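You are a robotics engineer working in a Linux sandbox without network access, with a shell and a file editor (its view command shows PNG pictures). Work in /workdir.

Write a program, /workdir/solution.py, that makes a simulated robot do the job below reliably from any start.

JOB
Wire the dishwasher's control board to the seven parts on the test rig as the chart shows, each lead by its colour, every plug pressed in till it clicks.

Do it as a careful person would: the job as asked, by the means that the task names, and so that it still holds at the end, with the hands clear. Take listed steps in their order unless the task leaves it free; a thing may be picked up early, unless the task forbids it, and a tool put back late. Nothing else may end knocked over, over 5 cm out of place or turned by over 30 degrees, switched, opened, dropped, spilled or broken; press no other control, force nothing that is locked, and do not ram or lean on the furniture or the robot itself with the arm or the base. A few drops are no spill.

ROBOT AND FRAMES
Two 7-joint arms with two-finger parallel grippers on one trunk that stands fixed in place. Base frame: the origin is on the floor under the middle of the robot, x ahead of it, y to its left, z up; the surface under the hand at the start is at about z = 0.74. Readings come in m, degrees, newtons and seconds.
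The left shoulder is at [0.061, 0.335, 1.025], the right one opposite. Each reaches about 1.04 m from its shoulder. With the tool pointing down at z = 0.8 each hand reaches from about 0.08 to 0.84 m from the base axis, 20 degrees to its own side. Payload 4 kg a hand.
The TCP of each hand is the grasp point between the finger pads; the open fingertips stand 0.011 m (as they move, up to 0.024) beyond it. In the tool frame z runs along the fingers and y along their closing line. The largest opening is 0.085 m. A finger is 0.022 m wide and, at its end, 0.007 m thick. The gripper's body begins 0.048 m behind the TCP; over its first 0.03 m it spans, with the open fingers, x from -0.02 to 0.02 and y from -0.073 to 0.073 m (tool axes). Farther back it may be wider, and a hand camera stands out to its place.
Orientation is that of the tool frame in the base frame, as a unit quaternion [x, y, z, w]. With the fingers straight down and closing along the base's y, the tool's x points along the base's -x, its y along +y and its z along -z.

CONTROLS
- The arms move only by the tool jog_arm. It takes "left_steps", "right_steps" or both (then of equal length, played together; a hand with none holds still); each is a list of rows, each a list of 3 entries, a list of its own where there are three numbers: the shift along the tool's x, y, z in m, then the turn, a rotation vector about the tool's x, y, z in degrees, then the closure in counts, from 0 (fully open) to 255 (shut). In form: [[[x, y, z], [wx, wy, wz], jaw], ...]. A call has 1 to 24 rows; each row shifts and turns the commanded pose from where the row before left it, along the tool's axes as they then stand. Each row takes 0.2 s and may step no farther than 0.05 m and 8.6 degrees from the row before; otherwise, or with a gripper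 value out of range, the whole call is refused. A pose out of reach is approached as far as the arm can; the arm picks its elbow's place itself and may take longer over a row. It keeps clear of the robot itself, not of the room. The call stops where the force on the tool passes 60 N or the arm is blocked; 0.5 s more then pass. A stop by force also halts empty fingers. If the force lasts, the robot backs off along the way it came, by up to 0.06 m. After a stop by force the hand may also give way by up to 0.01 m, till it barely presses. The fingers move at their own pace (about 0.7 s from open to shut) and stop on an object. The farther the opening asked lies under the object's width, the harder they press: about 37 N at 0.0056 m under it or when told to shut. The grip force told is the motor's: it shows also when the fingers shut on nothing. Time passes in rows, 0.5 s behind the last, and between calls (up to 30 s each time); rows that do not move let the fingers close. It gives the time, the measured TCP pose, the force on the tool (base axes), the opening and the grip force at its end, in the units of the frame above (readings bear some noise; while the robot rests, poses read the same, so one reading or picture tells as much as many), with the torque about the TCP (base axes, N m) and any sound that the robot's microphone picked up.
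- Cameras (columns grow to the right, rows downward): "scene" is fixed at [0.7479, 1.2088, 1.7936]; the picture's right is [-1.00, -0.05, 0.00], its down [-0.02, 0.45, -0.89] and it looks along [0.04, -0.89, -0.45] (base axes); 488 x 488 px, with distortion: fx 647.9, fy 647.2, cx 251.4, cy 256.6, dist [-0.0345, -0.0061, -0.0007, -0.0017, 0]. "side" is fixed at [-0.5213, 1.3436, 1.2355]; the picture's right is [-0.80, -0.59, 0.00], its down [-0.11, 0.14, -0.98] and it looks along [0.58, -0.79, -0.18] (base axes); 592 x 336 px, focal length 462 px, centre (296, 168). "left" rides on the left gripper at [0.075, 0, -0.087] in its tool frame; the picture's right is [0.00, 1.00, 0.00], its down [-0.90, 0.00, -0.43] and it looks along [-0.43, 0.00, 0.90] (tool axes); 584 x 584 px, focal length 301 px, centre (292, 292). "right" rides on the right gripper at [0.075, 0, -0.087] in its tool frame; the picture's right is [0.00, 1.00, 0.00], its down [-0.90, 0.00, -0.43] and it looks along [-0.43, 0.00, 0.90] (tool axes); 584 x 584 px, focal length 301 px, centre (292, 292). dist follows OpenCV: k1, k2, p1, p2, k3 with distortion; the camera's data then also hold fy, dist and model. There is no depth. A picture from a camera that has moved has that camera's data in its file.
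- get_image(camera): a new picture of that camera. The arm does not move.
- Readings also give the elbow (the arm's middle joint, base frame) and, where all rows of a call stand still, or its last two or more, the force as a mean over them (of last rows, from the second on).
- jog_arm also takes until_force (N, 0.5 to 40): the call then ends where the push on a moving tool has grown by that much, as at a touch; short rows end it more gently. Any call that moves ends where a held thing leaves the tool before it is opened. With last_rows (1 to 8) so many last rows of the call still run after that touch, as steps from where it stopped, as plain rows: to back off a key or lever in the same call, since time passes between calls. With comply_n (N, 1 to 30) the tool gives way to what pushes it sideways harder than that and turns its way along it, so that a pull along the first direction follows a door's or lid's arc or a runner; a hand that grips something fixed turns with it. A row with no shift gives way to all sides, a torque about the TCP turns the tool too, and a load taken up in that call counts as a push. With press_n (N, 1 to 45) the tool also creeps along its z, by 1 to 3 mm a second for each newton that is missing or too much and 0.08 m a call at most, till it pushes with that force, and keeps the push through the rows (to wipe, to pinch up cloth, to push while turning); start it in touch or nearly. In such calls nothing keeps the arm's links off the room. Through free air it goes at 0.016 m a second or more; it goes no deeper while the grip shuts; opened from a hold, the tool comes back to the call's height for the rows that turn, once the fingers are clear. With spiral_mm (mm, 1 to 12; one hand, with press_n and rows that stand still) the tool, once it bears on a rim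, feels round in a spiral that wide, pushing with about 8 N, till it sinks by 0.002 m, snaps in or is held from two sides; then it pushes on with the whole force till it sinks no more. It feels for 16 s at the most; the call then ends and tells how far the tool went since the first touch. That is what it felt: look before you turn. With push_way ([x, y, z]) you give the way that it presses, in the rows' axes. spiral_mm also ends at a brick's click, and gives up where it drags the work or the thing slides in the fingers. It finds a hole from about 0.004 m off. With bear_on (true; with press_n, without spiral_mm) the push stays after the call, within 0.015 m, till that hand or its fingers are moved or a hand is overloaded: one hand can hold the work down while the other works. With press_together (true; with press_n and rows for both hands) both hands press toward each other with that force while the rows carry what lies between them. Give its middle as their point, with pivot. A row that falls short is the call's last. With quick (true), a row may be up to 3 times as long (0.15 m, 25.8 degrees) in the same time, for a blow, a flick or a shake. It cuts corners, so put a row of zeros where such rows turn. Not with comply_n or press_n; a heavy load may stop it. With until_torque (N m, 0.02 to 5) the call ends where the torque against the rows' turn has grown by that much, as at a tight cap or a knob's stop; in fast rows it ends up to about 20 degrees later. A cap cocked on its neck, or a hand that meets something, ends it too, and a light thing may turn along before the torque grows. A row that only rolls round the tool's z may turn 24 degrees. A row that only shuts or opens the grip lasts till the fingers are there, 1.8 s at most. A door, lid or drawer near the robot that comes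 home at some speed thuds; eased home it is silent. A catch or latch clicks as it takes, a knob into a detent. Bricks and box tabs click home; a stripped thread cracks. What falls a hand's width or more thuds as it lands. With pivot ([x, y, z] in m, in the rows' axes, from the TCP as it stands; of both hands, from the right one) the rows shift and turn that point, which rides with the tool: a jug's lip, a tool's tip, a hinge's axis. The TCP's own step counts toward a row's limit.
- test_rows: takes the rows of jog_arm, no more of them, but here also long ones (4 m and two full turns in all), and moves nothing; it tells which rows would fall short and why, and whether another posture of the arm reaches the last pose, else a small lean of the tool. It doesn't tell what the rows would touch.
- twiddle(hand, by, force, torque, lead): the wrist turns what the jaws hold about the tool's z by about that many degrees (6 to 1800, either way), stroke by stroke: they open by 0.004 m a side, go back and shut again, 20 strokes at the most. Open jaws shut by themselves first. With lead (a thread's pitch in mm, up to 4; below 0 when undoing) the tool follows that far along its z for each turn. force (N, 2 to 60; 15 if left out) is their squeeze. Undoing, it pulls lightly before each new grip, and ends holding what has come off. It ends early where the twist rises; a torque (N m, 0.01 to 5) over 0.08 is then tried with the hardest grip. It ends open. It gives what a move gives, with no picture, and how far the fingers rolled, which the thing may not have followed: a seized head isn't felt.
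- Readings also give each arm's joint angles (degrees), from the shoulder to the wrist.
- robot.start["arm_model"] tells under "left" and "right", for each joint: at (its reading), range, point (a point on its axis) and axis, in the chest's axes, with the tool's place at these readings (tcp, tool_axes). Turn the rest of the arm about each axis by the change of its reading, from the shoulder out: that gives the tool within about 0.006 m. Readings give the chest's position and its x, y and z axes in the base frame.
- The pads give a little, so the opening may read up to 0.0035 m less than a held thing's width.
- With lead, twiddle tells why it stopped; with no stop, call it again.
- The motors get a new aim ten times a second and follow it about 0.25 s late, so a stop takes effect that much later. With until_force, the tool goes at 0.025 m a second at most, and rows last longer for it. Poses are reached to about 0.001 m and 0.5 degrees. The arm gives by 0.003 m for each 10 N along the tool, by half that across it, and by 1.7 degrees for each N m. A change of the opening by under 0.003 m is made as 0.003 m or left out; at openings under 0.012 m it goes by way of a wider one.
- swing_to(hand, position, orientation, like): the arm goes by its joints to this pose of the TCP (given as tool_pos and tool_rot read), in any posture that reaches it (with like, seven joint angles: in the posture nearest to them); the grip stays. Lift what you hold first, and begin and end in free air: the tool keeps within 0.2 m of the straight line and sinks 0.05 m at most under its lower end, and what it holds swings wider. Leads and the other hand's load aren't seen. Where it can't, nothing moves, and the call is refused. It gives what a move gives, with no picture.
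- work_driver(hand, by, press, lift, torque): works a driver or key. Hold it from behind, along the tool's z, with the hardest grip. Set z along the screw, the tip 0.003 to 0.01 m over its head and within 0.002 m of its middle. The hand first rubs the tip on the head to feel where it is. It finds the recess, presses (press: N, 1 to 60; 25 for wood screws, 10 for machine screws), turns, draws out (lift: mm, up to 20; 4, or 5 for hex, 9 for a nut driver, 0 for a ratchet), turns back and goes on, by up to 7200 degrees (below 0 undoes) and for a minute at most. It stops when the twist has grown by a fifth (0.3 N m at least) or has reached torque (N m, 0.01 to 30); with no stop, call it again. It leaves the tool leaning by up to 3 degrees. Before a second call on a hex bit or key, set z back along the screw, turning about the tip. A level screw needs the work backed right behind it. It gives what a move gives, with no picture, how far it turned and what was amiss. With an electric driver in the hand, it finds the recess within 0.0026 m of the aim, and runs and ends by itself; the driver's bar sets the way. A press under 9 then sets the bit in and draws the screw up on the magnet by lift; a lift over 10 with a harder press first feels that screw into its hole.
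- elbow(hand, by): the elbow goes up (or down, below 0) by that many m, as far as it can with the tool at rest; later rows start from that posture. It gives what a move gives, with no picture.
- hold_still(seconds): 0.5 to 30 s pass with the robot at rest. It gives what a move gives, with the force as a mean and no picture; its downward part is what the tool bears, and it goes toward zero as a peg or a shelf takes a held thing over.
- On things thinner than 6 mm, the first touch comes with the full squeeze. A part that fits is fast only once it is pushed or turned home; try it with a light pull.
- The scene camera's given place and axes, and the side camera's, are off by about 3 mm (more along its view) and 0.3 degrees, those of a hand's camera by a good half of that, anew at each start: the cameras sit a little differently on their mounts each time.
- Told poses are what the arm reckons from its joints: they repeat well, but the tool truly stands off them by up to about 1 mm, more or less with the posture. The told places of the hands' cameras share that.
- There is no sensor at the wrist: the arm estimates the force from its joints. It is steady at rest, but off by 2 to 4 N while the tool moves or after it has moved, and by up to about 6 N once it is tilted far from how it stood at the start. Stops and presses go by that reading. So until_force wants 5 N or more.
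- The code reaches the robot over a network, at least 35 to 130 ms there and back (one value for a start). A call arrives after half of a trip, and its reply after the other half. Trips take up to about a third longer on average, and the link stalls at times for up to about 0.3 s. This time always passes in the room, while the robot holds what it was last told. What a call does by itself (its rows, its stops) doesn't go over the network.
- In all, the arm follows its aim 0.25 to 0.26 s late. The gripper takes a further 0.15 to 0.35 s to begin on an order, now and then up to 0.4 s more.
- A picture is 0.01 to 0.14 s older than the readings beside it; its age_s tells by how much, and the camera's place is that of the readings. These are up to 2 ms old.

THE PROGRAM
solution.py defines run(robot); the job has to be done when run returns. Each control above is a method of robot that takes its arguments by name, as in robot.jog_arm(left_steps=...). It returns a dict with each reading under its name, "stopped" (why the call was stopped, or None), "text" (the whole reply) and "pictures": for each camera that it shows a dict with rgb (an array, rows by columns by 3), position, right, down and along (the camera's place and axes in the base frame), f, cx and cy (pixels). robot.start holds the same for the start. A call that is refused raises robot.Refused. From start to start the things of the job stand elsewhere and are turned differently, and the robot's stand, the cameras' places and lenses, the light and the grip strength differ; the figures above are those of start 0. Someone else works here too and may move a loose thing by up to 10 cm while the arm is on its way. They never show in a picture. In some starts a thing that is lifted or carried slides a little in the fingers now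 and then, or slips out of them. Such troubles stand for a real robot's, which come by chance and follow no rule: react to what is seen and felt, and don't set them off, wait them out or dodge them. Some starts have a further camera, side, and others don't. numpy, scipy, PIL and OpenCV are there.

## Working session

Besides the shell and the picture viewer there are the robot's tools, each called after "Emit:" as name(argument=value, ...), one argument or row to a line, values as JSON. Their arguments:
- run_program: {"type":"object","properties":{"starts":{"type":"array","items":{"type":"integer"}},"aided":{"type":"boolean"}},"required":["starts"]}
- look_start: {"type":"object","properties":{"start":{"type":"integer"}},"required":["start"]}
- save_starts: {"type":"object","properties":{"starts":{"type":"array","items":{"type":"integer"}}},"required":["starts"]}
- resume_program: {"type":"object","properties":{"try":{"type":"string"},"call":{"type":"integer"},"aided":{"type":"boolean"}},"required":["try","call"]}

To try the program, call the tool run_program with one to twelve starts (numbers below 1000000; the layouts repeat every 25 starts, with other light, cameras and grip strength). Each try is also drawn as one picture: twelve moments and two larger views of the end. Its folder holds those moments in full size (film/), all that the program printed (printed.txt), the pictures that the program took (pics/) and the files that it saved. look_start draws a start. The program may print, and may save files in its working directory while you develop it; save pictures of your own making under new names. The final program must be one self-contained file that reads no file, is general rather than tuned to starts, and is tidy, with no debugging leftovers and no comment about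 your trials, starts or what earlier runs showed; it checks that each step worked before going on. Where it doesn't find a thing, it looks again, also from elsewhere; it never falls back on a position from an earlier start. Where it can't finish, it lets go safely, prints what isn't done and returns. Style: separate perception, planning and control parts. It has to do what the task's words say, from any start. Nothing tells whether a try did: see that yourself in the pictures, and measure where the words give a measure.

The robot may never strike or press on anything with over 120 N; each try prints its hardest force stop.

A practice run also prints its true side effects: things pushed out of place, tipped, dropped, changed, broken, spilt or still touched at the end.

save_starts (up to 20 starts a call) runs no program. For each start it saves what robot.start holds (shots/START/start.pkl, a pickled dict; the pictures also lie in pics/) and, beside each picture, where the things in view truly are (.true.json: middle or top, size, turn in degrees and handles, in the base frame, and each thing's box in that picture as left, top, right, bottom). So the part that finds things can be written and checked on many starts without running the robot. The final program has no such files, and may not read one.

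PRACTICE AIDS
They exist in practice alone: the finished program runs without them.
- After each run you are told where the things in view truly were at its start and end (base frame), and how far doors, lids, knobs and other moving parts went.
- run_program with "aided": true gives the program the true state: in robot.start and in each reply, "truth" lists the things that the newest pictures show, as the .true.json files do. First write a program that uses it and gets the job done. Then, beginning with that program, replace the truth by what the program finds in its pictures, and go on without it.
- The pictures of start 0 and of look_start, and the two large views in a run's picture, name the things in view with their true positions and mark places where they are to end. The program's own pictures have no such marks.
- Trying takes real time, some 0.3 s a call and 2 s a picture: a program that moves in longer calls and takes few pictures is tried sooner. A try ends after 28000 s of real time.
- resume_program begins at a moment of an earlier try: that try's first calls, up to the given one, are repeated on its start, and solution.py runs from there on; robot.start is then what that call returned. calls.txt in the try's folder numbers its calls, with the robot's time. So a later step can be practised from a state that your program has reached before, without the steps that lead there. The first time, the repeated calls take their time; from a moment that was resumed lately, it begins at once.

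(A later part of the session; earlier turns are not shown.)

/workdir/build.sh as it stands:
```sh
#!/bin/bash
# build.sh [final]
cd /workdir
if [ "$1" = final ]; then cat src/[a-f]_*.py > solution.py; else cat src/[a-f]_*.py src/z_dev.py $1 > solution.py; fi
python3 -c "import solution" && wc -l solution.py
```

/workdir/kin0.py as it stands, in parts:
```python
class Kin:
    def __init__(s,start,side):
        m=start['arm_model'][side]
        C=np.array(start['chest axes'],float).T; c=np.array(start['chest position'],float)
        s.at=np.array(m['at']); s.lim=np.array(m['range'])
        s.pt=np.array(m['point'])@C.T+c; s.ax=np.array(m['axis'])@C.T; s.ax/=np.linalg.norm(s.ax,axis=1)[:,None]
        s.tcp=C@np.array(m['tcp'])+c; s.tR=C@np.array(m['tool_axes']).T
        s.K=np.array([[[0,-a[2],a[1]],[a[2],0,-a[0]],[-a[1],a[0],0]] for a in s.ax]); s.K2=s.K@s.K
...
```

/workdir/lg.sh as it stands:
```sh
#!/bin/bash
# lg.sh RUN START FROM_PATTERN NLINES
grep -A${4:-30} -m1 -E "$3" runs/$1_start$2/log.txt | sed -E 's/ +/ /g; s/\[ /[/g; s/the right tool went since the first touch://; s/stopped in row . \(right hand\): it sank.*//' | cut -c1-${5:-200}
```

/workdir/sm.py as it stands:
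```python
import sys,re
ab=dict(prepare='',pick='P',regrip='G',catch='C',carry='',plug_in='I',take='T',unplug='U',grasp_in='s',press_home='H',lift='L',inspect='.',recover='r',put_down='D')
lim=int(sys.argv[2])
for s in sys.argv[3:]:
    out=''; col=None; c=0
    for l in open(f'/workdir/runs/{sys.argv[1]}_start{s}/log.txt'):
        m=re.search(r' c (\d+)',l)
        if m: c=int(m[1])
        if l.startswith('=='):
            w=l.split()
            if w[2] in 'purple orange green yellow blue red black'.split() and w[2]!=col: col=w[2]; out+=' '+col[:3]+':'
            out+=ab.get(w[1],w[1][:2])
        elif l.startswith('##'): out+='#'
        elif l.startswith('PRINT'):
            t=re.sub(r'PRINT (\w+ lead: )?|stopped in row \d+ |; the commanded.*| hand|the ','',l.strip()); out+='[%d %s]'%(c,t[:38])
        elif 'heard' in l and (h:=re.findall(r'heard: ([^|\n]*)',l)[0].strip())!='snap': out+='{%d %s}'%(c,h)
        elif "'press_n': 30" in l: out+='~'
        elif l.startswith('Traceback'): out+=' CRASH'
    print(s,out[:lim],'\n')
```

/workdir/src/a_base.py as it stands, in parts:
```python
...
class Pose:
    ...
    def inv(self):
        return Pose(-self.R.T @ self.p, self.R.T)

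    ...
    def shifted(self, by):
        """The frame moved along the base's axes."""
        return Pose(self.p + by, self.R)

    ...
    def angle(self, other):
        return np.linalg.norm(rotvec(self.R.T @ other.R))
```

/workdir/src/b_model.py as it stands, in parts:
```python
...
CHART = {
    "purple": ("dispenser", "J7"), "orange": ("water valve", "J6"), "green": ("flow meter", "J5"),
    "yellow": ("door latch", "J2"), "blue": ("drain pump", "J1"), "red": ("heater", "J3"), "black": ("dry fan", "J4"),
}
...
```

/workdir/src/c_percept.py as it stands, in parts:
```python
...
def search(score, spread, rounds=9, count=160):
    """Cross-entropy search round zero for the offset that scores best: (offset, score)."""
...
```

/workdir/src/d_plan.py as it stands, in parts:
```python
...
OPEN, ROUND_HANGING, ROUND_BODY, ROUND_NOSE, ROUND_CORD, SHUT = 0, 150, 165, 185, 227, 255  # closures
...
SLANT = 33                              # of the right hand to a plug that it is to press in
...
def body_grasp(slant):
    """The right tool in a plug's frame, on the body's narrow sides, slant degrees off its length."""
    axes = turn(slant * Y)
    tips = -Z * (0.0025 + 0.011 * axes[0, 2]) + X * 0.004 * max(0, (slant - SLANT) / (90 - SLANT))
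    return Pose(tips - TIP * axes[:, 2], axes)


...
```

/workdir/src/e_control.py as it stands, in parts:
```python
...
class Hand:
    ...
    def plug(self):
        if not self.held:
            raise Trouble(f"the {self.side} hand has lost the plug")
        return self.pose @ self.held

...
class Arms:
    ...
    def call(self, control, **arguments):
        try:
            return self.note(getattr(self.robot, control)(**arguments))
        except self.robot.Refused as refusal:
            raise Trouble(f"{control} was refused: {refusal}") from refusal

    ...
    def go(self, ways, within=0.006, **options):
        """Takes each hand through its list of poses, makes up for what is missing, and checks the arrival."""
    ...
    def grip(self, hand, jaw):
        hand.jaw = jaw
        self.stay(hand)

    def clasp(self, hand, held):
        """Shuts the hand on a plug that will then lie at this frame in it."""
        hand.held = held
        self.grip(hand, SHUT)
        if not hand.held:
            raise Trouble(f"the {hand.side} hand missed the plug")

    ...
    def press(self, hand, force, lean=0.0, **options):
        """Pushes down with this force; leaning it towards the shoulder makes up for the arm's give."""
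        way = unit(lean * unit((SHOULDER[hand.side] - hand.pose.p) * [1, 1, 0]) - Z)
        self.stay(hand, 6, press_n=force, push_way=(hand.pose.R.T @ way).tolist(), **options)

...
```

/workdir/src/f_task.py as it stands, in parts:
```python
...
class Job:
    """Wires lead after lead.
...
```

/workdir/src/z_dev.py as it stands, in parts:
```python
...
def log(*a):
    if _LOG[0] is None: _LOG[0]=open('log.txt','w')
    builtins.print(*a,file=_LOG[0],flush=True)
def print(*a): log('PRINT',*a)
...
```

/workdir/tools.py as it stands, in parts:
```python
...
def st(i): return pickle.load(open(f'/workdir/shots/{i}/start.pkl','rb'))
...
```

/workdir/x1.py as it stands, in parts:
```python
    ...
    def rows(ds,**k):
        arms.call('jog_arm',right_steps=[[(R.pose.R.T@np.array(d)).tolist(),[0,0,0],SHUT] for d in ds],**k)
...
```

Emit:
run_program(
  starts=[0,9,7,27,28,29,31,33,35],
  aided=true,
)

```text
start 0: the program ran to its end; ended at 1169 s after 867 calls; force stops 0; side effects: none; picture: runs/016_start0/film.png
truly, at the start (base frame, m): yellow harness lead middle [0.6, 0.013, 0.747]; yellow harness plug middle [0.581, -0.083, 0.75], turned -99.0 degrees; yellow harness plug middle [0.619, -0.083, 0.75], turned -88.0 degrees; blue harness lead middle [0.635, -0.754, 0.747]; blue harness plug middle [0.616, -0.658, 0.75], turned -90.0 degrees; blue harness plug middle [0.654, -0.658, 0.75], turned -92.0 degrees; green harness lead middle [0.672, 0.012, 0.747]; green harness plug middle [0.653, -0.084, 0.75], turned -93.0 degrees; green harness plug middle [0.691, -0.084, 0.75], turned -96.0 degrees; red harness lead middle [0.707, -0.753, 0.747]; red harness plug middle [0.688, -0.658, 0.75], turned -88.0 degrees; red harness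 plug middle [0.726, -0.658, 0.75], turned -87.0 degrees; purple harness lead middle [0.744, 0.012, 0.747]; purple harness plug middle [0.725, -0.084, 0.75], turned -99.0 degrees; purple harness plug middle [0.763, -0.084, 0.75], turned -88.0 degrees; black harness lead middle [0.779, -0.754, 0.747]
truly, at the end (base frame, m): yellow harness lead middle [0.645, -0.292, 0.823]; yellow harness plug middle [0.678, -0.239, 0.782], turned 179.0 degrees; yellow harness plug middle [0.576, -0.294, 0.789], turned -1.0 degrees; blue harness lead middle [0.635, -0.754, 0.747]; blue harness plug middle [0.616, -0.658, 0.75], turned -90.0 degrees; blue harness plug middle [0.654, -0.658, 0.75], turned -92.0 degrees; green harness lead middle [0.644, -0.404, 0.817]; green harness plug middle [0.675, -0.34, 0.782], turned 179.0 degrees; green harness plug middle [0.573, -0.432, 0.788], turned 1.0 degrees; red harness lead middle [0.707, -0.753, 0.747]; red harness plug middle [0.688, -0.658, 0.75], turned -88.0 degrees; red harness plug middle [0.726, -0.658, 0.75], turned -87.0 degrees; purple harness lead middle [0.646, -0.484, 0.809]; purple harness plug middle [0.673, -0.439, 0.781], turned -180.0 degrees; purple harness plug middle [0.571, -0.525, 0.788], turned 0.0 degrees; black harness lead middle [0.779, -0.754, 0.747]

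start 9: the program ran to its end; ended at 1128 s after 761 calls; force stops 0; side effects: none; picture: runs/016_start9/film.png
truly, at the start (base frame, m): yellow harness lead middle [0.599, -0.007, 0.747]; yellow harness plug middle [0.58, -0.103, 0.75], turned -98.0 degrees; yellow harness plug middle [0.618, -0.103, 0.75], turned -89.0 degrees; blue harness lead middle [0.63, -0.762, 0.747]; blue harness plug middle [0.614, -0.666, 0.75], turned -91.0 degrees; blue harness plug middle [0.652, -0.667, 0.75], turned -93.0 degrees; green harness lead middle [0.671, -0.007, 0.747]; green harness plug middle [0.652, -0.103, 0.75], turned -92.0 degrees; green harness plug middle [0.69, -0.103, 0.75], turned -96.0 degrees; red harness lead middle [0.702, -0.764, 0.747]; red harness plug middle [0.686, -0.668, 0.75], turned -90.0 degrees; red harness plug middle [0.724, -0.669, 0.75], turned -89.0 degrees; purple harness lead middle [0.743, -0.007, 0.747]; purple harness plug middle [0.724, -0.103, 0.75], turned -98.0 degrees; purple harness plug middle [0.762, -0.103, 0.75], turned -89.0 degrees; black harness lead middle [0.774, -0.766, 0.747]
truly, at the end (base frame, m): yellow harness lead middle [0.549, -0.198, 0.762]; yellow harness plug middle [0.611, -0.181, 0.748], turned -92.0 degrees; yellow harness plug middle [0.523, -0.147, 0.755], turned -149.0 degrees; blue harness lead middle [0.63, -0.762, 0.747]; blue harness plug middle [0.614, -0.666, 0.75], turned -91.0 degrees; blue harness plug middle [0.652, -0.667, 0.75], turned -93.0 degrees; green harness lead middle [0.643, -0.399, 0.811]; green harness plug middle [0.675, -0.333, 0.782], turned -179.0 degrees; green harness plug middle [0.576, -0.429, 0.788], turned 2.0 degrees; red harness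 lead middle [0.702, -0.764, 0.747]; red harness plug middle [0.686, -0.668, 0.75], turned -90.0 degrees; red harness plug middle [0.724, -0.669, 0.75], turned -89.0 degrees; purple harness lead middle [0.652, -0.497, 0.818]; purple harness plug middle [0.676, -0.433, 0.782], turned -179.0 degrees; purple harness plug middle [0.577, -0.522, 0.788], turned 3.0 degrees; black harness lead middle [0.774, -0.766, 0.747]

start 7: the program ran to its end; ended at 1566 s after 884 calls; force stops 0; side effects: none; picture: runs/016_start7/film.png
truly, at the start (base frame, m): yellow harness lead middle [0.599, -0.007, 0.747]; yellow harness plug middle [0.58, -0.103, 0.75], turned -98.0 degrees; yellow harness plug middle [0.618, -0.103, 0.75], turned -89.0 degrees; blue harness lead middle [0.624, -0.772, 0.747]; blue harness plug middle [0.618, -0.675, 0.75], turned -97.0 degrees; blue harness plug middle [0.655, -0.68, 0.75], turned -99.0 degrees; green harness lead middle [0.671, -0.007, 0.747]; green harness plug middle [0.652, -0.103, 0.75], turned -92.0 degrees; green harness plug middle [0.69, -0.103, 0.75], turned -96.0 degrees; red harness lead middle [0.695, -0.782, 0.747]; red harness plug middle [0.689, -0.684, 0.75], turned -96.0 degrees; red harness plug middle [0.727, -0.689, 0.75], turned -95.0 degrees; purple harness lead middle [0.743, -0.007, 0.747]; purple harness plug middle [0.724, -0.103, 0.75], turned -98.0 degrees; purple harness plug middle [0.762, -0.103, 0.75], turned -89.0 degrees; black harness lead middle [0.767, -0.791, 0.747]
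truly, at the end (base frame, m): yellow harness lead middle [0.664, -0.272, 0.836]; yellow harness plug middle [0.695, -0.222, 0.782], turned 178.0 degrees; yellow harness plug middle [0.591, -0.273, 0.788], turned -3.0 degrees; blue harness lead middle [0.681, -0.069, 0.76]; blue harness plug middle [0.65, -0.121, 0.756], turned 41.0 degrees; blue harness plug middle [0.658, -0.105, 0.754], turned -143.0 degrees; green harness lead middle [0.663, -0.384, 0.823]; green harness plug middle [0.688, -0.322, 0.782], turned 177.0 degrees; green harness plug middle [0.581, -0.41, 0.788], turned -2.0 degrees; red harness lead middle [0.629, -0.196, 0.776]; red harness plug middle [0.581, -0.131, 0.761], turned -64.0 degrees; red harness plug middle [0.68, -0.105, 0.751], turned -99.0 degrees; purple harness lead middle [0.647, -0.485, 0.814]; purple harness plug middle [0.681, -0.423, 0.782], turned 176.0 degrees; purple harness plug middle [0.575, -0.502, 0.788], turned -3.0 degrees; black harness lead middle [0.686, -0.417, 0.818]

start 27: the program ran to its end; ended at 943 s after 582 calls; force stops 0; side effects: none; picture: runs/016_start27/film.png
truly, at the start (base frame, m): yellow harness lead middle [0.591, -0.009, 0.747]; yellow harness plug middle [0.574, -0.106, 0.75], turned -97.0 degrees; yellow harness plug middle [0.612, -0.105, 0.75], turned -87.0 degrees; blue harness lead middle [0.636, -0.748, 0.747]; blue harness plug middle [0.615, -0.652, 0.75], turned -89.0 degrees; blue harness plug middle [0.653, -0.652, 0.75], turned -91.0 degrees; green harness lead middle [0.663, -0.008, 0.747]; green harness plug middle [0.646, -0.104, 0.75], turned -91.0 degrees; green harness plug middle [0.684, -0.103, 0.75], turned -94.0 degrees; red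 harness lead middle [0.707, -0.746, 0.747]; red harness plug middle [0.687, -0.651, 0.75], turned -87.0 degrees; red harness plug middle [0.725, -0.651, 0.75], turned -86.0 degrees; purple harness lead middle [0.735, -0.006, 0.747]; purple harness plug middle [0.718, -0.102, 0.75], turned -97.0 degrees; purple harness plug middle [0.756, -0.101, 0.75], turned -87.0 degrees; black harness lead middle [0.78, -0.746, 0.747]
truly, at the end (base frame, m): yellow harness lead middle [0.676, -0.267, 0.832]; yellow harness plug middle [0.705, -0.217, 0.782], turned -180.0 degrees; yellow harness plug middle [0.603, -0.27, 0.788], turned 0.0 degrees; blue harness lead middle [0.708, -0.224, 0.804]; blue harness plug middle [0.779, -0.249, 0.782], turned 0.0 degrees; blue harness plug middle [0.605, -0.225, 0.788], turned 180.0 degrees; green harness lead middle [0.672, -0.38, 0.818]; green harness plug middle [0.701, -0.317, 0.782], turned 179.0 degrees; green harness plug middle [0.598, -0.408, 0.788], turned 0.0 degrees; red harness lead middle [0.7, -0.318, 0.798]; red harness plug middle [0.774, -0.369, 0.782], turned 0.0 degrees; red harness plug middle [0.601, -0.316, 0.788], turned 178.0 degrees; purple harness lead middle [0.665, -0.478, 0.811]; purple harness plug middle [0.698, -0.417, 0.782], turned -180.0 degrees; purple harness plug middle [0.594, -0.5, 0.788], turned 0.0 degrees; black harness lead middle [0.702, -0.411, 0.813]

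start 28: the program ran to its end; ended at 741 s after 564 calls; force stops 0; side effects: none; picture: runs/016_start28/film.png
truly, at the start (base frame, m): yellow harness lead middle [0.609, 0.023, 0.747]; yellow harness plug middle [0.579, -0.071, 0.75], turned -105.0 degrees; yellow harness plug middle [0.617, -0.075, 0.75], turned -95.0 degrees; blue harness lead middle [0.635, -0.754, 0.747]; blue harness plug middle [0.616, -0.658, 0.75], turned -90.0 degrees; blue harness plug middle [0.654, -0.658, 0.75], turned -92.0 degrees; green harness lead middle [0.68, 0.014, 0.747]; green harness plug middle [0.651, -0.079, 0.75], turned -99.0 degrees; green harness plug middle [0.688, -0.083, 0.75], turned -102.0 degrees; red harness lead middle [0.707, -0.753, 0.747]; red harness plug middle [0.688, -0.658, 0.75], turned -88.0 degrees; red harness plug middle [0.726, -0.658, 0.75], turned -87.0 degrees; purple harness lead middle [0.752, 0.006, 0.747]; purple harness plug middle [0.722, -0.087, 0.75], turned -105.0 degrees; purple harness plug middle [0.76, -0.091, 0.75], turned -95.0 degrees; black harness lead middle [0.779, -0.754, 0.747]
truly, at the end (base frame, m): yellow harness lead middle [0.642, -0.291, 0.832]; yellow harness plug middle [0.67, -0.237, 0.782], turned -178.0 degrees; yellow harness plug middle [0.572, -0.299, 0.788], turned 2.0 degrees; blue harness lead middle [0.635, -0.754, 0.747]; blue harness plug middle [0.616, -0.658, 0.75], turned -90.0 degrees; blue harness plug middle [0.654, -0.658, 0.75], turned -92.0 degrees; green harness lead middle [0.646, -0.404, 0.822]; green harness plug middle [0.674, -0.337, 0.782], turned -177.0 degrees; green harness plug middle [0.577, -0.437, 0.788], turned 2.0 degrees; red harness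 lead middle [0.707, -0.753, 0.747]; red harness plug middle [0.688, -0.658, 0.75], turned -88.0 degrees; red harness plug middle [0.726, -0.658, 0.75], turned -87.0 degrees; purple harness lead middle [0.65, -0.501, 0.811]; purple harness plug middle [0.677, -0.437, 0.782], turned -177.0 degrees; purple harness plug middle [0.581, -0.529, 0.788], turned 3.0 degrees; black harness lead middle [0.779, -0.754, 0.747]

start 29: the program ran to its end; ended at 773 s after 520 calls; force stops 0; side effects: none; picture: runs/016_start29/film.png
truly, at the start (base frame, m): yellow harness lead middle [0.588, -0.021, 0.747]; yellow harness plug middle [0.576, -0.118, 0.75], turned -94.0 degrees; yellow harness plug middle [0.614, -0.115, 0.75], turned -84.0 degrees; blue harness lead middle [0.635, -0.738, 0.747]; blue harness plug middle [0.613, -0.643, 0.75], turned -88.0 degrees; blue harness plug middle [0.651, -0.642, 0.75], turned -90.0 degrees; green harness lead middle [0.66, -0.016, 0.747]; green harness plug middle [0.648, -0.113, 0.75], turned -89.0 degrees; green harness plug middle [0.686, -0.11, 0.75], turned -92.0 degrees; red harness lead middle [0.706, -0.736, 0.747]; red harness plug middle [0.685, -0.641, 0.75], turned -87.0 degrees; red harness plug middle [0.723, -0.64, 0.75], turned -86.0 degrees; purple harness lead middle [0.731, -0.011, 0.747]; purple harness plug middle [0.72, -0.108, 0.75], turned -94.0 degrees; purple harness plug middle [0.757, -0.105, 0.75], turned -84.0 degrees; black harness lead middle [0.779, -0.734, 0.747]
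truly, at the end (base frame, m): yellow harness lead middle [0.658, -0.283, 0.819]; yellow harness plug middle [0.686, -0.228, 0.782], turned -178.0 degrees; yellow harness plug middle [0.588, -0.287, 0.788], turned 3.0 degrees; blue harness lead middle [0.69, -0.234, 0.803]; blue harness plug middle [0.762, -0.255, 0.782], turned 3.0 degrees; blue harness plug middle [0.587, -0.242, 0.788], turned -177.0 degrees; green harness lead middle [0.662, -0.393, 0.818]; green harness plug middle [0.689, -0.327, 0.782], turned -177.0 degrees; green harness plug middle [0.592, -0.426, 0.788], turned 4.0 degrees; red harness lead middle [0.692, -0.332, 0.823]; red harness plug middle [0.766, -0.375, 0.782], turned 2.0 degrees; red harness plug middle [0.589, -0.334, 0.789], turned -178.0 degrees; purple harness lead middle [0.664, -0.489, 0.81]; purple harness plug middle [0.692, -0.427, 0.782], turned -177.0 degrees; purple harness plug middle [0.594, -0.518, 0.788], turned 3.0 degrees; black harness lead middle [0.696, -0.422, 0.812]

start 31: the program ran to its end; ended at 848 s after 545 calls; force stops 0; side effects: none; picture: runs/016_start31/film.png
truly, at the start (base frame, m): yellow harness lead middle [0.597, -0.017, 0.747]; yellow harness plug middle [0.578, -0.113, 0.75], turned -98.0 degrees; yellow harness plug middle [0.616, -0.113, 0.75], turned -88.0 degrees; blue harness lead middle [0.635, -0.754, 0.747]; blue harness plug middle [0.616, -0.658, 0.75], turned -90.0 degrees; blue harness plug middle [0.654, -0.658, 0.75], turned -92.0 degrees; green harness lead middle [0.669, -0.017, 0.747]; green harness plug middle [0.65, -0.113, 0.75], turned -93.0 degrees; green harness plug middle [0.688, -0.112, 0.75], turned -96.0 degrees; red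 harness lead middle [0.707, -0.753, 0.747]; red harness plug middle [0.688, -0.658, 0.75], turned -88.0 degrees; red harness plug middle [0.726, -0.658, 0.75], turned -87.0 degrees; purple harness lead middle [0.741, -0.016, 0.747]; purple harness plug middle [0.722, -0.112, 0.75], turned -98.0 degrees; purple harness plug middle [0.76, -0.112, 0.75], turned -88.0 degrees; black harness lead middle [0.779, -0.754, 0.747]
truly, at the end (base frame, m): yellow harness lead middle [0.657, -0.307, 0.838]; yellow harness plug middle [0.684, -0.255, 0.782], turned -179.0 degrees; yellow harness plug middle [0.584, -0.313, 0.788], turned 2.0 degrees; blue harness lead middle [0.687, -0.262, 0.803]; blue harness plug middle [0.759, -0.284, 0.782], turned 1.0 degrees; blue harness plug middle [0.584, -0.267, 0.788], turned -179.0 degrees; green harness lead middle [0.657, -0.418, 0.816]; green harness plug middle [0.684, -0.355, 0.782], turned -178.0 degrees; green harness plug middle [0.584, -0.451, 0.788], turned 1.0 degrees; red harness lead middle [0.684, -0.365, 0.804]; red harness plug middle [0.759, -0.405, 0.782], turned 2.0 degrees; red harness plug middle [0.584, -0.359, 0.788], turned -179.0 degrees; purple harness lead middle [0.655, -0.517, 0.812]; purple harness plug middle [0.684, -0.455, 0.782], turned -179.0 degrees; purple harness plug middle [0.584, -0.543, 0.788], turned 2.0 degrees; black harness lead middle [0.687, -0.45, 0.813]

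start 33: the program ran to its end; ended at 888 s after 545 calls; force stops 0; side effects: none; picture: runs/016_start33/film.png
truly, at the start (base frame, m): yellow harness lead middle [0.592, 0.015, 0.747]; yellow harness plug middle [0.579, -0.082, 0.75], turned -95.0 degrees; yellow harness plug middle [0.617, -0.08, 0.75], turned -85.0 degrees; blue harness lead middle [0.635, -0.754, 0.747]; blue harness plug middle [0.616, -0.658, 0.75], turned -90.0 degrees; blue harness plug middle [0.654, -0.658, 0.75], turned -92.0 degrees; green harness lead middle [0.664, 0.019, 0.747]; green harness plug middle [0.651, -0.078, 0.75], turned -89.0 degrees; green harness plug middle [0.689, -0.076, 0.75], turned -92.0 degrees; red harness lead middle [0.707, -0.753, 0.747]; red harness plug middle [0.688, -0.658, 0.75], turned -88.0 degrees; red harness plug middle [0.726, -0.658, 0.75], turned -87.0 degrees; purple harness lead middle [0.736, 0.023, 0.747]; purple harness plug middle [0.723, -0.074, 0.75], turned -95.0 degrees; purple harness plug middle [0.761, -0.071, 0.75], turned -85.0 degrees; black harness lead middle [0.779, -0.754, 0.747]
truly, at the end (base frame, m): yellow harness lead middle [0.65, -0.302, 0.832]; yellow harness plug middle [0.678, -0.251, 0.782], turned 179.0 degrees; yellow harness plug middle [0.577, -0.306, 0.788], turned 0.0 degrees; blue harness lead middle [0.677, -0.254, 0.801]; blue harness plug middle [0.753, -0.282, 0.782], turned 1.0 degrees; blue harness plug middle [0.578, -0.26, 0.788], turned 180.0 degrees; green harness lead middle [0.646, -0.415, 0.818]; green harness plug middle [0.676, -0.351, 0.782], turned 180.0 degrees; green harness plug middle [0.574, -0.444, 0.788], turned 0.0 degrees; red harness lead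 middle [0.675, -0.361, 0.804]; red harness plug middle [0.75, -0.402, 0.782], turned 0.0 degrees; red harness plug middle [0.576, -0.352, 0.788], turned 179.0 degrees; purple harness lead middle [0.643, -0.513, 0.813]; purple harness plug middle [0.674, -0.45, 0.782], turned -179.0 degrees; purple harness plug middle [0.573, -0.537, 0.788], turned 0.0 degrees; black harness lead middle [0.678, -0.445, 0.813]

start 35: the program ran to its end; ended at 863 s after 536 calls; force stops 0; side effects: none; picture: runs/016_start35/film.png
truly, at the start (base frame, m): yellow harness lead middle [0.589, 0.002, 0.747]; yellow harness plug middle [0.575, -0.095, 0.75], turned -96.0 degrees; yellow harness plug middle [0.613, -0.093, 0.75], turned -85.0 degrees; blue harness lead middle [0.631, -0.736, 0.747]; blue harness plug middle [0.619, -0.639, 0.75], turned -94.0 degrees; blue harness plug middle [0.656, -0.641, 0.75], turned -95.0 degrees; green harness lead middle [0.661, 0.005, 0.747]; green harness plug middle [0.646, -0.091, 0.75], turned -90.0 degrees; green harness plug middle [0.684, -0.09, 0.75], turned -93.0 degrees; red harness lead middle [0.703, -0.74, 0.747]; red harness plug middle [0.69, -0.644, 0.75], turned -92.0 degrees; red harness plug middle [0.728, -0.646, 0.75], turned -91.0 degrees; purple harness lead middle [0.732, 0.009, 0.747]; purple harness plug middle [0.718, -0.088, 0.75], turned -96.0 degrees; purple harness plug middle [0.756, -0.086, 0.75], turned -85.0 degrees; black harness lead middle [0.775, -0.745, 0.747]
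truly, at the end (base frame, m): yellow harness lead middle [0.667, -0.268, 0.828]; yellow harness plug middle [0.693, -0.213, 0.782], turned -177.0 degrees; yellow harness plug middle [0.596, -0.275, 0.788], turned 4.0 degrees; blue harness lead middle [0.695, -0.221, 0.804]; blue harness plug middle [0.769, -0.24, 0.782], turned 4.0 degrees; blue harness plug middle [0.594, -0.23, 0.788], turned -177.0 degrees; green harness lead middle [0.668, -0.381, 0.812]; green harness plug middle [0.698, -0.313, 0.782], turned -177.0 degrees; green harness plug middle [0.602, -0.414, 0.788], turned 4.0 degrees; red harness lead middle [0.698, -0.322, 0.804]; red harness plug middle [0.774, -0.36, 0.782], turned 3.0 degrees; red harness plug middle [0.598, -0.322, 0.788], turned -178.0 degrees; purple harness lead middle [0.674, -0.476, 0.809]; purple harness plug middle [0.702, -0.414, 0.782], turned -177.0 degrees; purple harness plug middle [0.606, -0.506, 0.788], turned 4.0 degrees; black harness lead middle [0.704, -0.41, 0.807]
```

```bash
cd /workdir; python3 sm.py 016 900 27 28 29 31 33 35 0 9 7
```

```text
27  pur:PGCI~TI. ora:PGCITI~. gre:PGCITI. yel:PGCI~H~TI. blu:PGCITI. red:PGCITI~H~Us~H~Us~H~Us[476 no click at J3]rI~H~Us~H~. bla:PGCITI. 

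28  pur:PGCITI. ora:PGCITI. gre:PGCITI. yel:PGCITI. blu:P[287 a pose is out of reach]r.P[301 a pose is out of reach]r.P[315 a pose is out of reach]r.P[329 a pose is out of reach]r.P[343 a pose is out of reach]r.P[357 a pose is out of reach]r.P[371 a pose is out of reach]Dr. red:P[381 a pose is out of reach]r.P[395 a pose is out of reach]r.P[409 a pose is out of reach]r.P[423 a pose is out of reach]r.P[437 a pose is out of reach]r.P[451 a pose is out of reach]r.P[465 a pose is out of reach]Dr. bla:P[475 a pose is out of reach]r.P[489 a pose is out of reach]r.P[503 a pose is out of reach]r.P[517 a pose is out of reach]r.P[531 a pose is out of reach]r.P[545 a pose is out of reach]r.P[559 a pose is out of reach]Dr.[563 Not done: blue lead is not plugged int][563 Not done: red lead is not plugged into][563 Not done: black lead is not plugged in] 

29  pur:PGC[46 left missed plug]rCLITI. ora:PGCITI. gre:PGCITI. yel:PGCI~TI. blu:PGCI~TI. red:PGCITI. bla:PGCITI. 

31  pur:PGCITI~H~. ora:PGCI~TI. gre:PGCI~H~Us~H~TI. yel:PGCITI. blu:PGCI~H~TI. red:PGCI~H~TI. bla:PGCITI. 

33  pur:PGCI~H~Us~H~TI~. ora:PGCI~H~TI~. gre:PGCITI. yel:PGCITI. blu:PGCI~H~TI. red:PGCITI. bla:PGCITI. 

35  pur:PGC[46 left missed plug]rCLI~H~UsTI. ora:PGCITI. gre:PGCI~TI~. yel:PGCITI. blu:PGCI~TI. red:PGCITI. bla:PGCITI. 

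0  pur:PGCIT#[70 forced drop]r.Us{82 pop}[82 (right): held thing left tool]rCL[93 (right): held thing left tool]rCLITI~. ora:PGCIH~TIH~. gre:PG#{248 thud}[250 forced drop]r.P[276 a pose is out of reach]r.PLG[311 left missed plug]rGCLITI. yel:PGCIHUs~H~Us~H~TI. blu:P[502 a pose is out of reach]r.P[520 a pose is out of reach]r.P[538 a pose is out of reach]r.P[560 a pose is out of reach]r.P[578 a pose is out of reach]r.P[596 a pose is out of reach]r.P[614 a pose is out of reach]Dr. red:P[628 a pose is out of reach]r.P[646 a pose is out of reach]r.P[664 a pose is out of reach]r.P[682 a pose is out of reach]r.P[700 a pose is out of reach]r.P[718 a pose is out of reach]r.P[736 a pose is out of reach]Dr. bla:P[750 a pose is out of reach]r.P[768 a pose is out of reach]r.P[786 a pose is out of reach]r.P[804 a pose is out of reach]r.P[822 a pose is out of reach]r.P[840 a pose is out of reach]r.P[858 

9  pur:PGCITI. ora:PGC#[121 forced drop]rTCLIT[161 (left): held thing left tool]r.Us{176 pop}CL[182 free orange plug was not seen]rCL[191 free orange plug was not seen]rCL[200 free orange plug was not seen]rCL[209 free orange plug was not seen]rCL[218 free orange plug was not seen]Dr. gre:PGCITI. yel:PGCI~~~H~T#[381 forced drop]r.Us{393 pop}CL[413 (right): held thing left tool]rTCL[432 free yellow plug was not seen]rCL[441 free yellow plug was not seen]rCL[450 free yellow plug was not seen]rCL[459 free yellow plug was not seen]rCL[468 free yellow plug was not seen]Dr. blu:P[484 a pose is out of reach]r.P[498 a pose is out of reach]r.P[512 a pose is out of reach]r.P[526 a pose is out of reach]r.P[540 a pose is out of reach]r.P[554 a pose is out of reach]r.P[568 a pose is out of reach]Dr. red:P[578 a pose is out of reach]r.P[592 a pose is out of reach]r.P[606 a pose is out of reach]r.P[620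 a 

7  pur:PGCIH~UsH~TI[110 no click at J7]rI[129 no click at J7]rI[148 no click at J7]rIH~UsH~. ora:PGCI~H~T#[241 forced drop]r.Us{256 pop}CLI~H~TI~. gre:PGC#{358 thud}[360 forced drop]rCLI~TI~H~. yel:PGCITI~H~. blu:PGCIT#{552 thud}[554 forced drop]r.Us{566 pop}CL[579 (left): arm was blocked]rCL[594 (left): arm was blocked (hand on somet]rCL[614 (left): arm was blocked (hand on somet]rCL[629 (left): arm was blocked]rCL[649 (left): arm was blocked]rCL[673 left missed plug]Dr. red:PGC#{712 thud, thud}[714 forced drop]r.P[732 (right): force on tool changed by as m]r.P[747 (right): force on tool changed by as m]r.P[762 (right): force on tool changed by as m]r.P[777 (right): force on tool changed by as m]r.P[792 (right): force on tool changed by as m]r.P[808 (right): force on tool changed by as m]Dr. bla:PGCITI.[883 Not done: blue lead is not plugged int][883 Not done: red lead is not plugged into 
```

```bash
cd /workdir && grep -B9 -m1 "c 287 " runs/016_start28/log.txt | sed -E 's/ +/ /g; s/\[ /[/g' | cut -c1-260; ./lg.sh 016 27 "== plug_in red J3" 42 250 | sed -E 's/q \[[^]]*\]//; s/ c [0-9]+//'
```

```text
 pic 48 r 
 rig [575.3 -392.4 780.4] d [-0.2 0.4 -0. ] 2.13 [0.7 0.7 0.7 0.7 0.7 0.7]
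== pick blue | t 410.6 call 282 wall 777
 fit [2] 0.86 [615.2 -654.1 750.1] d [-0. 0.8 2.5] [-2. 0. 0.] vs truth [-0.5 -3.3 0.1] tilt 90 yaw -90.0
 fit [2] 0.83 [653.7 -655.3 750.1] d [0. 0.3 1.3] [0. 0. -0.] vs truth [-0.4 -4.5 0.1] tilt 90 yaw -92.0
 mv r 165 [530. -392.6 960.7] q [47 24 78 124 109 -38 -102] f [-0. 1. -1.] gap 0.0297 t 412.0 c 283 
 mv r 165 [593.4 -595.9 959. ] q [6 75 115 74 91 -110 -175] f [0. 0. 2.] gap 0.0299 t 414.9 c 284 right hand out of reach, approached as far as the arm can: row 10 (row 10: joint 7 at its end (1 is at the shoulder); short by 0.009 m and 3.0 degrees)
 mv r 165 [594.5 -595.5 957.6] q [6 76 116 73 90 -111 -175] f [-1. 0. -1.] gap 0.0297 t 415.7 c 285 right hand out of reach, approached as far as the arm can: row 1 (row 1: joint 7 at its end (1 is at the shoulder); short by 0.036 m and 6.0 degrees)
 mv r 165 [594.5 -595.4 955.8] q [6 76 116 74 90 -111 -175] f [1. 1. 1.] gap 0.0297 t 416.5 c 286 right hand out of reach, approached as far as the arm can: row 1 (row 1: joint 7 at its end (1 is at the shoulder); short by 0.035 m and 6.0 degrees)
 mv r 165 [594.4 -595.5 954.4] q [5 76 116 73 90 -111 -175] f [-0. -0. 0.] gap 0.0297 t 417.3 c 287 right hand out of reach, approached as far as the arm can: row 1 (row 1: joint 7 at its end (1 is at the shoulder); short by 0.035 m and 6.0 degrees)
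== plug_in red J3 | t 645.4 call 426 wall 1295
 mv r 255 [589.2 -315.2 840.6]  f [1. -0. -0.] gap 0.0172 t 647.4 stops so far: 1
 mv r 255 [588. -315.4 824.2]  f [2. -0. -1.] gap 0.0172 t 648.4 stops so far: 1
 mv r 255 {'press_n': 35, 'spiral_mm': 4} [585.7 -316.4 815.9]  f [12. 1. 2.] gap 0.0168 plug [600.1 -316.2 787.4] t 665.8  [-0.002, -0.0023, -0.0023] | stops so far: 1
 mv r 255 {'press_n': 30} [584.5 -316.4 814.7]  f [10. 2. 27.] gap 0.0168 plug [599.7 -316.4 786.6] t 667.6 stops so far: 1
 mv r 255 {'press_n': 2} [585.5 -316.8 815. ]  f [11. 2. -1.] gap 0.0168 plug [599.8 -316.5 786.4] t 669.4 stops so far: 1
== press_home | t 669.4 call 431 wall 1367
 mv r 165 [585.5 -316.7 815. ]  f [1. 0. -1.] gap 0.03 t 671.0 stops so far: 1
 mv r 165 [591.1 -316.1 838.6]  f [1. -0. -1.] gap 0.03 t 672.1 stops so far: 1
 mv r 165 [597.8 -315. 840.1]  f [-0. 0. -1.] gap 0.03 t 672.9 stops so far: 1
 mv r 227 [598.1 -314.8 841.2]  f [1. -0. -1.] gap 0.0099 t 674.1 stops so far: 1
 mv r 227 {'press_n': 30} [596.5 -313. 833.1]  f [2. 0. 30.] gap 0.0099 t 676.4 stops so far: 1
 mv r 227 {'press_n': 45} [596.3 -312.9 833. ]  f [1. 1. 46.] gap 0.0099 t 678.1 stops so far: 1
 mv r 227 {'press_n': 2} [596.7 -314.2 834.6]  f [1. 2. 1.] gap 0.0104 t 680.2 stops so far: 1 | stopped in row 6 (right hand): the held thing left the tool; the commanded pose is now the measured one
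 mv r 165 [596.6 -315.2 833.4]  f [1. -0. -1.] gap 0.03 t 681.5 stops so far: 1
== unplug J3 | t 681.5 call 439 wall 1402
== grasp_in J3 | t 681.5 call 439 wall 1402
 mv r 165 {'until_force': 12} [588.4 -314.7 810.5]  f [1. 0. -0.] gap 0.0304 t 683.1 stops so far: 1
 mv r 255 [588.3 -315.3 810.3]  f [1. -2. -1.] gap 0.0168 t 684.3 stops so far: 1
 mv r 255 [588.4 -314.7 840.4]  f [2. 1. -2.] gap 0.0168 t 686.0 stops so far: 1
 mv r 255 [588.3 -314.8 840.5]  f [2. 1. -2.] gap 0.0168 t 686.8 stops so far: 1
 mv r 255 [588.2 -315.2 823.7]  f [1. 0. -0.] gap 0.0168 t 687.8 stops so far: 1
 mv r 255 {'press_n': 35, 'spiral_mm': 6} [586.5 -316.6 809. ]  f [17. 6. 1.] gap 0.0168 plug [601.5 -316. 780.8] t 705.5  [-0.002, -0.002, -0.0032] | stops so far: 1
 mv r 255 {'press_n': 30} [585.7 -316.9 808.5]  f [12. 6. 27.] gap 0.0172 plug [601.5 -316.4 780.7] t 707.3 stops so far: 1
 mv r 255 {'press_n': 2} [586.8 -317. 809.1]  f [16. 6. -3.] gap 0.0172 plug [601.6 -316.4 780.8] t 709.0 stops so far: 1
== press_home | t 709.0 call 447 wall 1467
 mv r 165 [586.9 -316.9 809.2]  f [1. 0. -1.] gap 0.03 t 710.6 stops so far: 1
 mv r 165 [589.5 -319.5 839. ]  f [2. 1. -2.] gap 0.03 t 712.2 stops so far: 1
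 mv r 165 [597.1 -315.2 841. ]  f [0. -0. -1.] gap 0.03 t 713.2 stops so far: 1
 mv r 227 [597.5 -315.7 841.3]  f [0. -1. -0.] gap 0.0099 t 714.4 stops so far: 1
 mv r 227 {'press_n': 30} [596.1 -313.1 833.5]  f [2. 3. 29.] gap 0.0099 t 716.7 stops so far: 1
 mv r 227 {'press_n': 45} [596.7 -313. 833.3]  f [2. 2. 46.] gap 0.0097 t 718.9 stops so far: 1
 mv r 227 {'press_n': 2} [596.4 -315.1 834.4]  f [2. 2. 1.] gap 0.0104 t 720.7 stops so far: 1 | stopped in row 6 (right hand): the held thing left the tool; the commanded pose is now the measured one
 mv r 165 [596.3 -316. 833.4]  f [1. 0. -1.] gap 0.0304 t 721.8 stops so far: 1
== unplug J3 | t 721.8 call 455 wall 1497
== grasp_in J3 | t 721.8 call 455 wall 1497
 mv r 165 {'until_force': 12} [588.3 -314.9 809.7]  f [2. 0. 0.] gap 0.0304 t 723.4 stops so far: 1
 mv r 255 [588.3 -315.7 810.6]  f [1. -1. -1.] gap 0.0168 t 724.8 stops so far: 1
 mv r 255 [589. -314.3 839.4]  f [1. -0. -2.] gap 0.0168 t 726.5 stops so far: 1
 mv r 255 [587.8 -315.7 840.8]  f [1. 0. -2.] gap 0.0168 t 727.3 stops so far: 1
 mv r 255 [589.5 -314.7 824.2]  f [2. 1. -0.] gap 0.0168 t 728.2 stops so far: 1
 mv r 255 [587.1 -315.1 823.9]  f [2. 0. -0.] gap 0.0168 t 729.0 stops so far: 1
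 mv r 255 {'press_n': 35, 'spiral_mm': 8} [586.6 -316.4 809.6]  f [12. 2. 2.] gap 0.0168 plug [601.4 -316.4 781.3] t 746.8  [-0.0017, -0.0011, -0.0026] | stops so far: 1
```

```bash
cd /workdir && cat > t2.py <<'E'
import re,glob,numpy as np,sys
num=lambda s:np.array([float(x) for x in re.findall(r'-?\d+\.?\d*',s)])
R=sys.argv[1]
for s in sys.argv[2:]:
    rigz=None; rows=[]; ok=[]; tprev=0
    for l in open(f'runs/{R}_start{s}/log.txt'):
        m=re.search(r'rig \[([^\]]*)\]',l)
        if m and rigz is None: rigz=num(m[1])[2]
        if l.startswith('== plug_in'):
            name=' '.join(l.split('|')[0].split()[2:]); seat=rigz-(0 if ' J' in name else 6); rows.append([name[:3]+' '+name.split(' ',1)[1][:4]])
        m=re.search(r"mv r (\d+) \{'press_n': (\d+)(, 'sp)?.*?\} \[([^\]]*)\].*? f \[([^\]]*)\].* t ([\d.]+)",l)
        if m and m[2]!='2':
            h=num(m[4])[2]-seat-(29.0 if m[1]=='255' else 49.3)
            rows[-1].append('%s%s%s h%.1f f%s%s'%('' if m[1]=='255' else 'T',m[2],'s(%d)'%(float(m[6])-tprev) if m[3] else '',h,','.join('%d'%x for x in num(m[5])),'*' if 'snap' in l else ''))
        m=re.search(r' t ([\d.]+) c',l)
        if m: tprev=float(m[1])
    print(s,'direct:',' '.join(r[1].split(' f')[0][3:] for r in rows if len(r)==2))
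    for r in rows:
        if len(r)>2: print('   ',' | '.join(r)[:210])
E
python3 t2.py 016 27 28 29 31 33 35 9
```

```text
27 direct: (9) h-0.9 (11) h-2.3 (11) h-1.3 (5) h-0.7 (4) h-1.0 (6) h-0.9 (3) h-0.8 (4) h-2.3 (4) h-2.5 (4) h-1.3
    pur disp | 35s(17) h7.2 f6,1,5 | 30 h0.0 f4,2,27*
    ora J6 | 35s(17) h5.7 f2,1,11 | 30 h-0.2 f0,1,29*
    yel door | 35s(17) h4.7 f9,4,3 | 30 h3.6 f4,3,29 | T30 h-0.5 f4,0,23* | T45 h-0.4 f-1,0,2
    red J3 | 35s(17) h5.8 f12,1,2 | 30 h4.6 f10,2,27 | T30 h2.7 f2,0,30 | T45 h2.6 f1,1,46 | 35s(17) h-1.1 f17,6,1 | 30 h-1.6 f12,6,27 | T30 h3.1 f2,3,29 | T45 h2.9 f2,2,46 | 35s(17) h-0.5 f12,2,2 | 30 h-1.4 f8,2,2
    red J3 | 35s(13) h-3.1 f2,-1,-2 | 30 h-3.6 f-3,-2,32 | T30 h3.0 f0,-1,30 | T45 h2.7 f0,-1,47 | 35s(13) h-4.4 f2,0,-1 | 30 h-4.4 f-2,0,31 | T30 h-0.0 f2,-1,27* | T45 h-0.4 f1,-1,48
28 direct: (8) h-2.3 (7) h-0.9 (7) h-2.3 (6) h-1.5 (4) h-1.8 (5) h-1.5 (5) h-1.8 (4) h-3.1
29 direct: (4) h-1.2 (4) h-1.1 (6) h-2.1 (5) h-1.3 (4) h-2.3 (4) h-2.2 (10) h-0.3 (3) h-2.0 (14) h-0.6 (10) h-2.3 (4) h-1.8 (4) h-2.2
    yel door | 35s(17) h2.2 f2,11,8 | 30 h-1.5 f0,10,30*
    blu drai | 35s(17) h8.1 f-2,0,10 | 30 h1.3 f-2,0,29*
31 direct: (4) h-2.8 (7) h-0.1 (9) h-0.3 (4) h-1.5 (4) h-1.9 (3) h0.0 (4) h-2.4 (8) h-0.5 (4) h0.9
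    pur J7 | 35s(17) h4.2 f-2,2,8 | 30 h1.4 f-1,2,31 | T30 h-0.1 f3,0,28* | T45 h-0.4 f2,1,47
    ora wate | 35s(17) h4.0 f-2,-1,12 | 30 h-0.6 f-1,0,31*
    gre flow | 35s(17) h3.8 f15,2,4 | 30 h2.6 f11,2,28 | T30 h2.5 f-2,-2,28 | T45 h2.2 f-2,-2,48 | 35s(6) h-4.0 f0,0,0 | 30 h-4.0 f-5,0,30 | T30 h-0.2 f-1,1,25* | T45 h-1.0 f-4,2,48
    blu drai | 35s(17) h2.6 f9,6,5 | 30 h1.9 f5,6,27 | T30 h-0.5 f0,-2,23* | T45 h-0.3 f-3,-1,3
    red heat | 35s(17) h4.1 f11,0,3 | 30 h2.4 f6,0,28 | T30 h-0.4 f0,0,20* | T45 h-0.1 f-1,0,0
33 direct: (14) h-1.2 (4) h0.8 (10) h-1.7 (8) h-0.7 (3) h0.5 (6) h-1.8 (8) h2.0 (11) h-1.9 (5) h1.3
    pur disp | 35s(17) h4.7 f11,3,7 | 30 h3.7 f8,4,28 | T30 h3.0 f-2,0,28 | T45 h2.6 f-4,2,48 | 35s(11) h-3.3 f-1,0,2 | 30 h-3.5 f-6,1,31 | T30 h0.0 f-2,3,27* | T45 h-0.5 f-7,3,50
    pur J7 | 35s(17) h6.6 f0,4,9 | 30 h5.7 f-4,4,32 | 35s(4) h1.0 f-4,0,5*
    ora wate | 35s(17) h4.3 f8,-1,7 | 30 h3.7 f4,1,30 | T30 h0.2 f2,0,25* | T45 h-0.6 f1,0,46
    ora J6 | 35s(17) h3.7 f-2,0,10 | 30 h-0.8 f-3,1,29*
    blu drai | 35s(17) h7.3 f3,2,10 | 30 h4.3 f2,2,29 | T30 h0.0 f0,0,24* | T45 h0.3 f-2,0,4
35 direct: (16) h-0.5 (10) h-0.9 (4) h-1.4 (15) h-2.8 (4) h-1.4 (4) h-0.9 (9) h-2.4 (5) h-0.4 (11) h-0.8 (4) h0.9
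    pur disp | 35s(16) h1.3 f0,1,1 | 30 h0.3 f-6,3,32 | T30 h2.5 f-2,0,27 | T45 h3.5 f-3,3,3 | 35s(4) h-4.1 f-2,1,2*
    gre flow | 35s(17) h4.8 f-1,-1,7 | 30 h-0.4 f-2,-2,30*
    gre J5 | 35s(17) h5.0 f-1,1,8 | 30 h-0.4 f-2,2,29*
    blu drai | 35s(17) h3.6 f-4,-1,11 | 30 h-1.3 f-4,-2,30*
9 direct: (4) h-0.1 (3) h0.4 (4) h0.2 (10) h-2.0 (4) h-0.2
    yel door | 35s(17) h7.0 f11,3,6 | 30 h5.5 f10,3,28 | 35s(17) h6.0 f10,11,9 | 30 h5.4 f8,10,28 | 35s(6) h2.5 f0,3,4 | 30 h2.0 f-2,4,31 | T30 h0.5 f0,3,24* | T45 h-0.2 f2,4,46
```

```bash
cd /workdir && python3 - <<'E'
import re
from tools import *
print(st(0)['arm_model']['right']['range'])
for r in '016_start27 016_start28 016_start29 016_start31 016_start35 016_start0'.split():
    out=[]; last=None; step=''
    for l in open(f'runs/{r}/log.txt'):
        m=re.search(r'mv r .* q \[([^\]]*)\]',l)
        if m: last=re.sub(' +',',',m[1].strip())
        if l.startswith('== pick') and last and len(out)<7: out.append(last)
    print(r[9:],' | '.join(out))
E
grep -n "== plug_in" runs/016_start31/log.txt | head -6; grep "== plug_in" runs/016_start33/log.txt | head -2
```

```text
[[-175.0, 175.0], [-126.0, 126.0], [-175.0, 175.0], [2.0, 145.0], [-175.0, 175.0], [-117.0, 117.0], [-175.0, 175.0]]
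27 -24,27,-14,114,-8,6,22 | -22,17,-20,121,19,9,-14 | -26,18,-25,121,30,10,-24 | -46,25,-53,120,65,21,-56 | -48,27,-57,119,68,24,-58 | -45,24,-52,120,63,20,-54 | -50,28,-60,120,72,25,-62
28 -40,28,-28,116,22,6,-2 | -43,18,-38,124,36,10,-24 | -58,26,-61,123,67,19,-53 | 5,14,20,125,124,-14,-116 | 42,26,73,126,101,-37,-95 | 41,68,114,126,88,-95,-91 | 42,65,111,126,89,-91,-91
29 -25,27,-12,114,-23,7,38 | -20,16,-13,122,-4,9,12 | -11,15,-2,122,-26,10,33 | -23,16,-17,122,2,8,6 | -35,18,-32,121,32,10,-23 | -20,16,-14,122,-3,9,10 | -34,18,-31,121,32,10,-23
31 -32,27,-15,114,-25,8,44 | -23,15,-11,122,-23,10,35 | 10,15,29,123,-59,19,69 | -24,15,-13,122,-19,10,31 | -32,16,-23,122,0,9,11 | -28,16,-18,122,-8,9,20 | -34,17,-25,122,6,10,6
35 -25,28,-14,112,-9,8,23 | -23,17,-20,121,18,9,-11 | -27,18,-25,121,28,10,-21 | -42,22,-44,120,55,15,-46 | -43,23,-48,120,60,17,-51 | -39,21,-41,120,52,15,-44 | -31,19,-31,120,38,11,-30
0 -37,27,-24,116,3,6,14 | -44,18,-41,124,44,11,-33 | -47,19,-46,124,50,12,-39 | -29,17,-39,124,59,15,-59 | -31,18,-41,124,63,16,-63 | -5,15,20,123,118,-21,-101 | 51,20,62,127,109,-21,-113
68:== plug_in purple dispenser | t 73.4 call 50 wall 111
91:== plug_in purple J7 | t 99.1 call 68 wall 172
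169:== plug_in orange water valve | t 193.1 call 127 wall 350
194:== plug_in orange J6 | t 233.9 call 147 wall 469
262:== plug_in green flow meter | t 302.0 call 197 wall 593
316:== plug_in green J5 | t 385.4 call 242 wall 848
== plug_in purple dispenser | t 76.9 call 51 wall 112
== plug_in purple J7 | t 163.6 call 93 wall 336
```

```bash
cd /workdir && cat > x2.py <<'E'

def _trials(self,colour,socket):
    arms,R=self.arms,self.right
    seat=self.layout.seat(socket); G=body_grasp(SLANT)
    def st():
        f=_S['rep']['right_wrist_force']; d=(R.pose@G.inv()).p-seat.p
        return 'h%.1f d%.1f,%.1f a%.1f f%d,%d,%d'%(d[2]*1e3,d[0]*1e3,d[1]*1e3,R.pose.angle(seat@G),*f)
    def over(dx,dy):
        s=seat.shifted([dx/1e3,dy/1e3,0])
        arms.go({R:[s.shifted(.025*Z)@G]}); arms.go({R:[s.shifted(.013*Z)@G]},step=.01,within=.0007)
    def reset(c):
        for k in range(3):
            if arms.clicks>c: break
            if k: 
                if R.plug.p[2]-seat.p[2]<.005:
                    arms.grip(R,ROUND_BODY); arms.go({R:[seat.shifted(.004*Z)@G]},within=.001); arms.clasp(R,G.inv())
            over(0,0); arms.press(R,10)
            if R.plug.p[2]-seat.p[2]>.008: arms.press(R,35,spiral_mm=4)
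            if arms.clicks==c: arms.press(R,40,lean=.15)
            arms.press(R,2,lean=.15)
        arms.grip(R,ROUND_BODY); arms.go({R:[seat@G]},within=.0007); arms.clasp(R,G.inv())
        try: arms.go({R:[seat.shifted(.025*Z)@G]},step=.005)
        except Trouble: pass
    reset(arms.clicks)
    for dx,dy in [(0,0),(1.3,0),(-1.3,0),(0,1.3),(-1,-1),(2.2,0),(-2.2,0)]:
        for S in 'ABC':
            over(dx,dy); c=arms.clicks; out=[]
            try:
                arms.press(R,12); out.append(st())
                if S=='A': arms.press(R,35,lean=.15)
                if S=='B': arms.press(R,35,comply_n=3)
                if S=='C': arms.call('jog_arm',right_steps=[[(R.pose.R.T@(-.0015*Z)).tolist(),[0,0,0],SHUT]]*20,comply_n=3,until_force=25)
                out.append(st()+('*' if arms.clicks>c else ' NO'))
            except Trouble as e: out.append(str(e)[:100])
            arms.press(R,2)
            log('TRIAL',S,(dx,dy),' | '.join(out))
            reset(c)
    raise SystemExit
Job.plug_in=_trials
_run3=run
def run(robot):
    try: _run3(robot)
    except SystemExit: pass
Job.ATTEMPTS=1
for _c_ in list(CHART)[1:]: del CHART[_c_]
E
./build.sh x2.py
```

```text
1186 solution.py
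```

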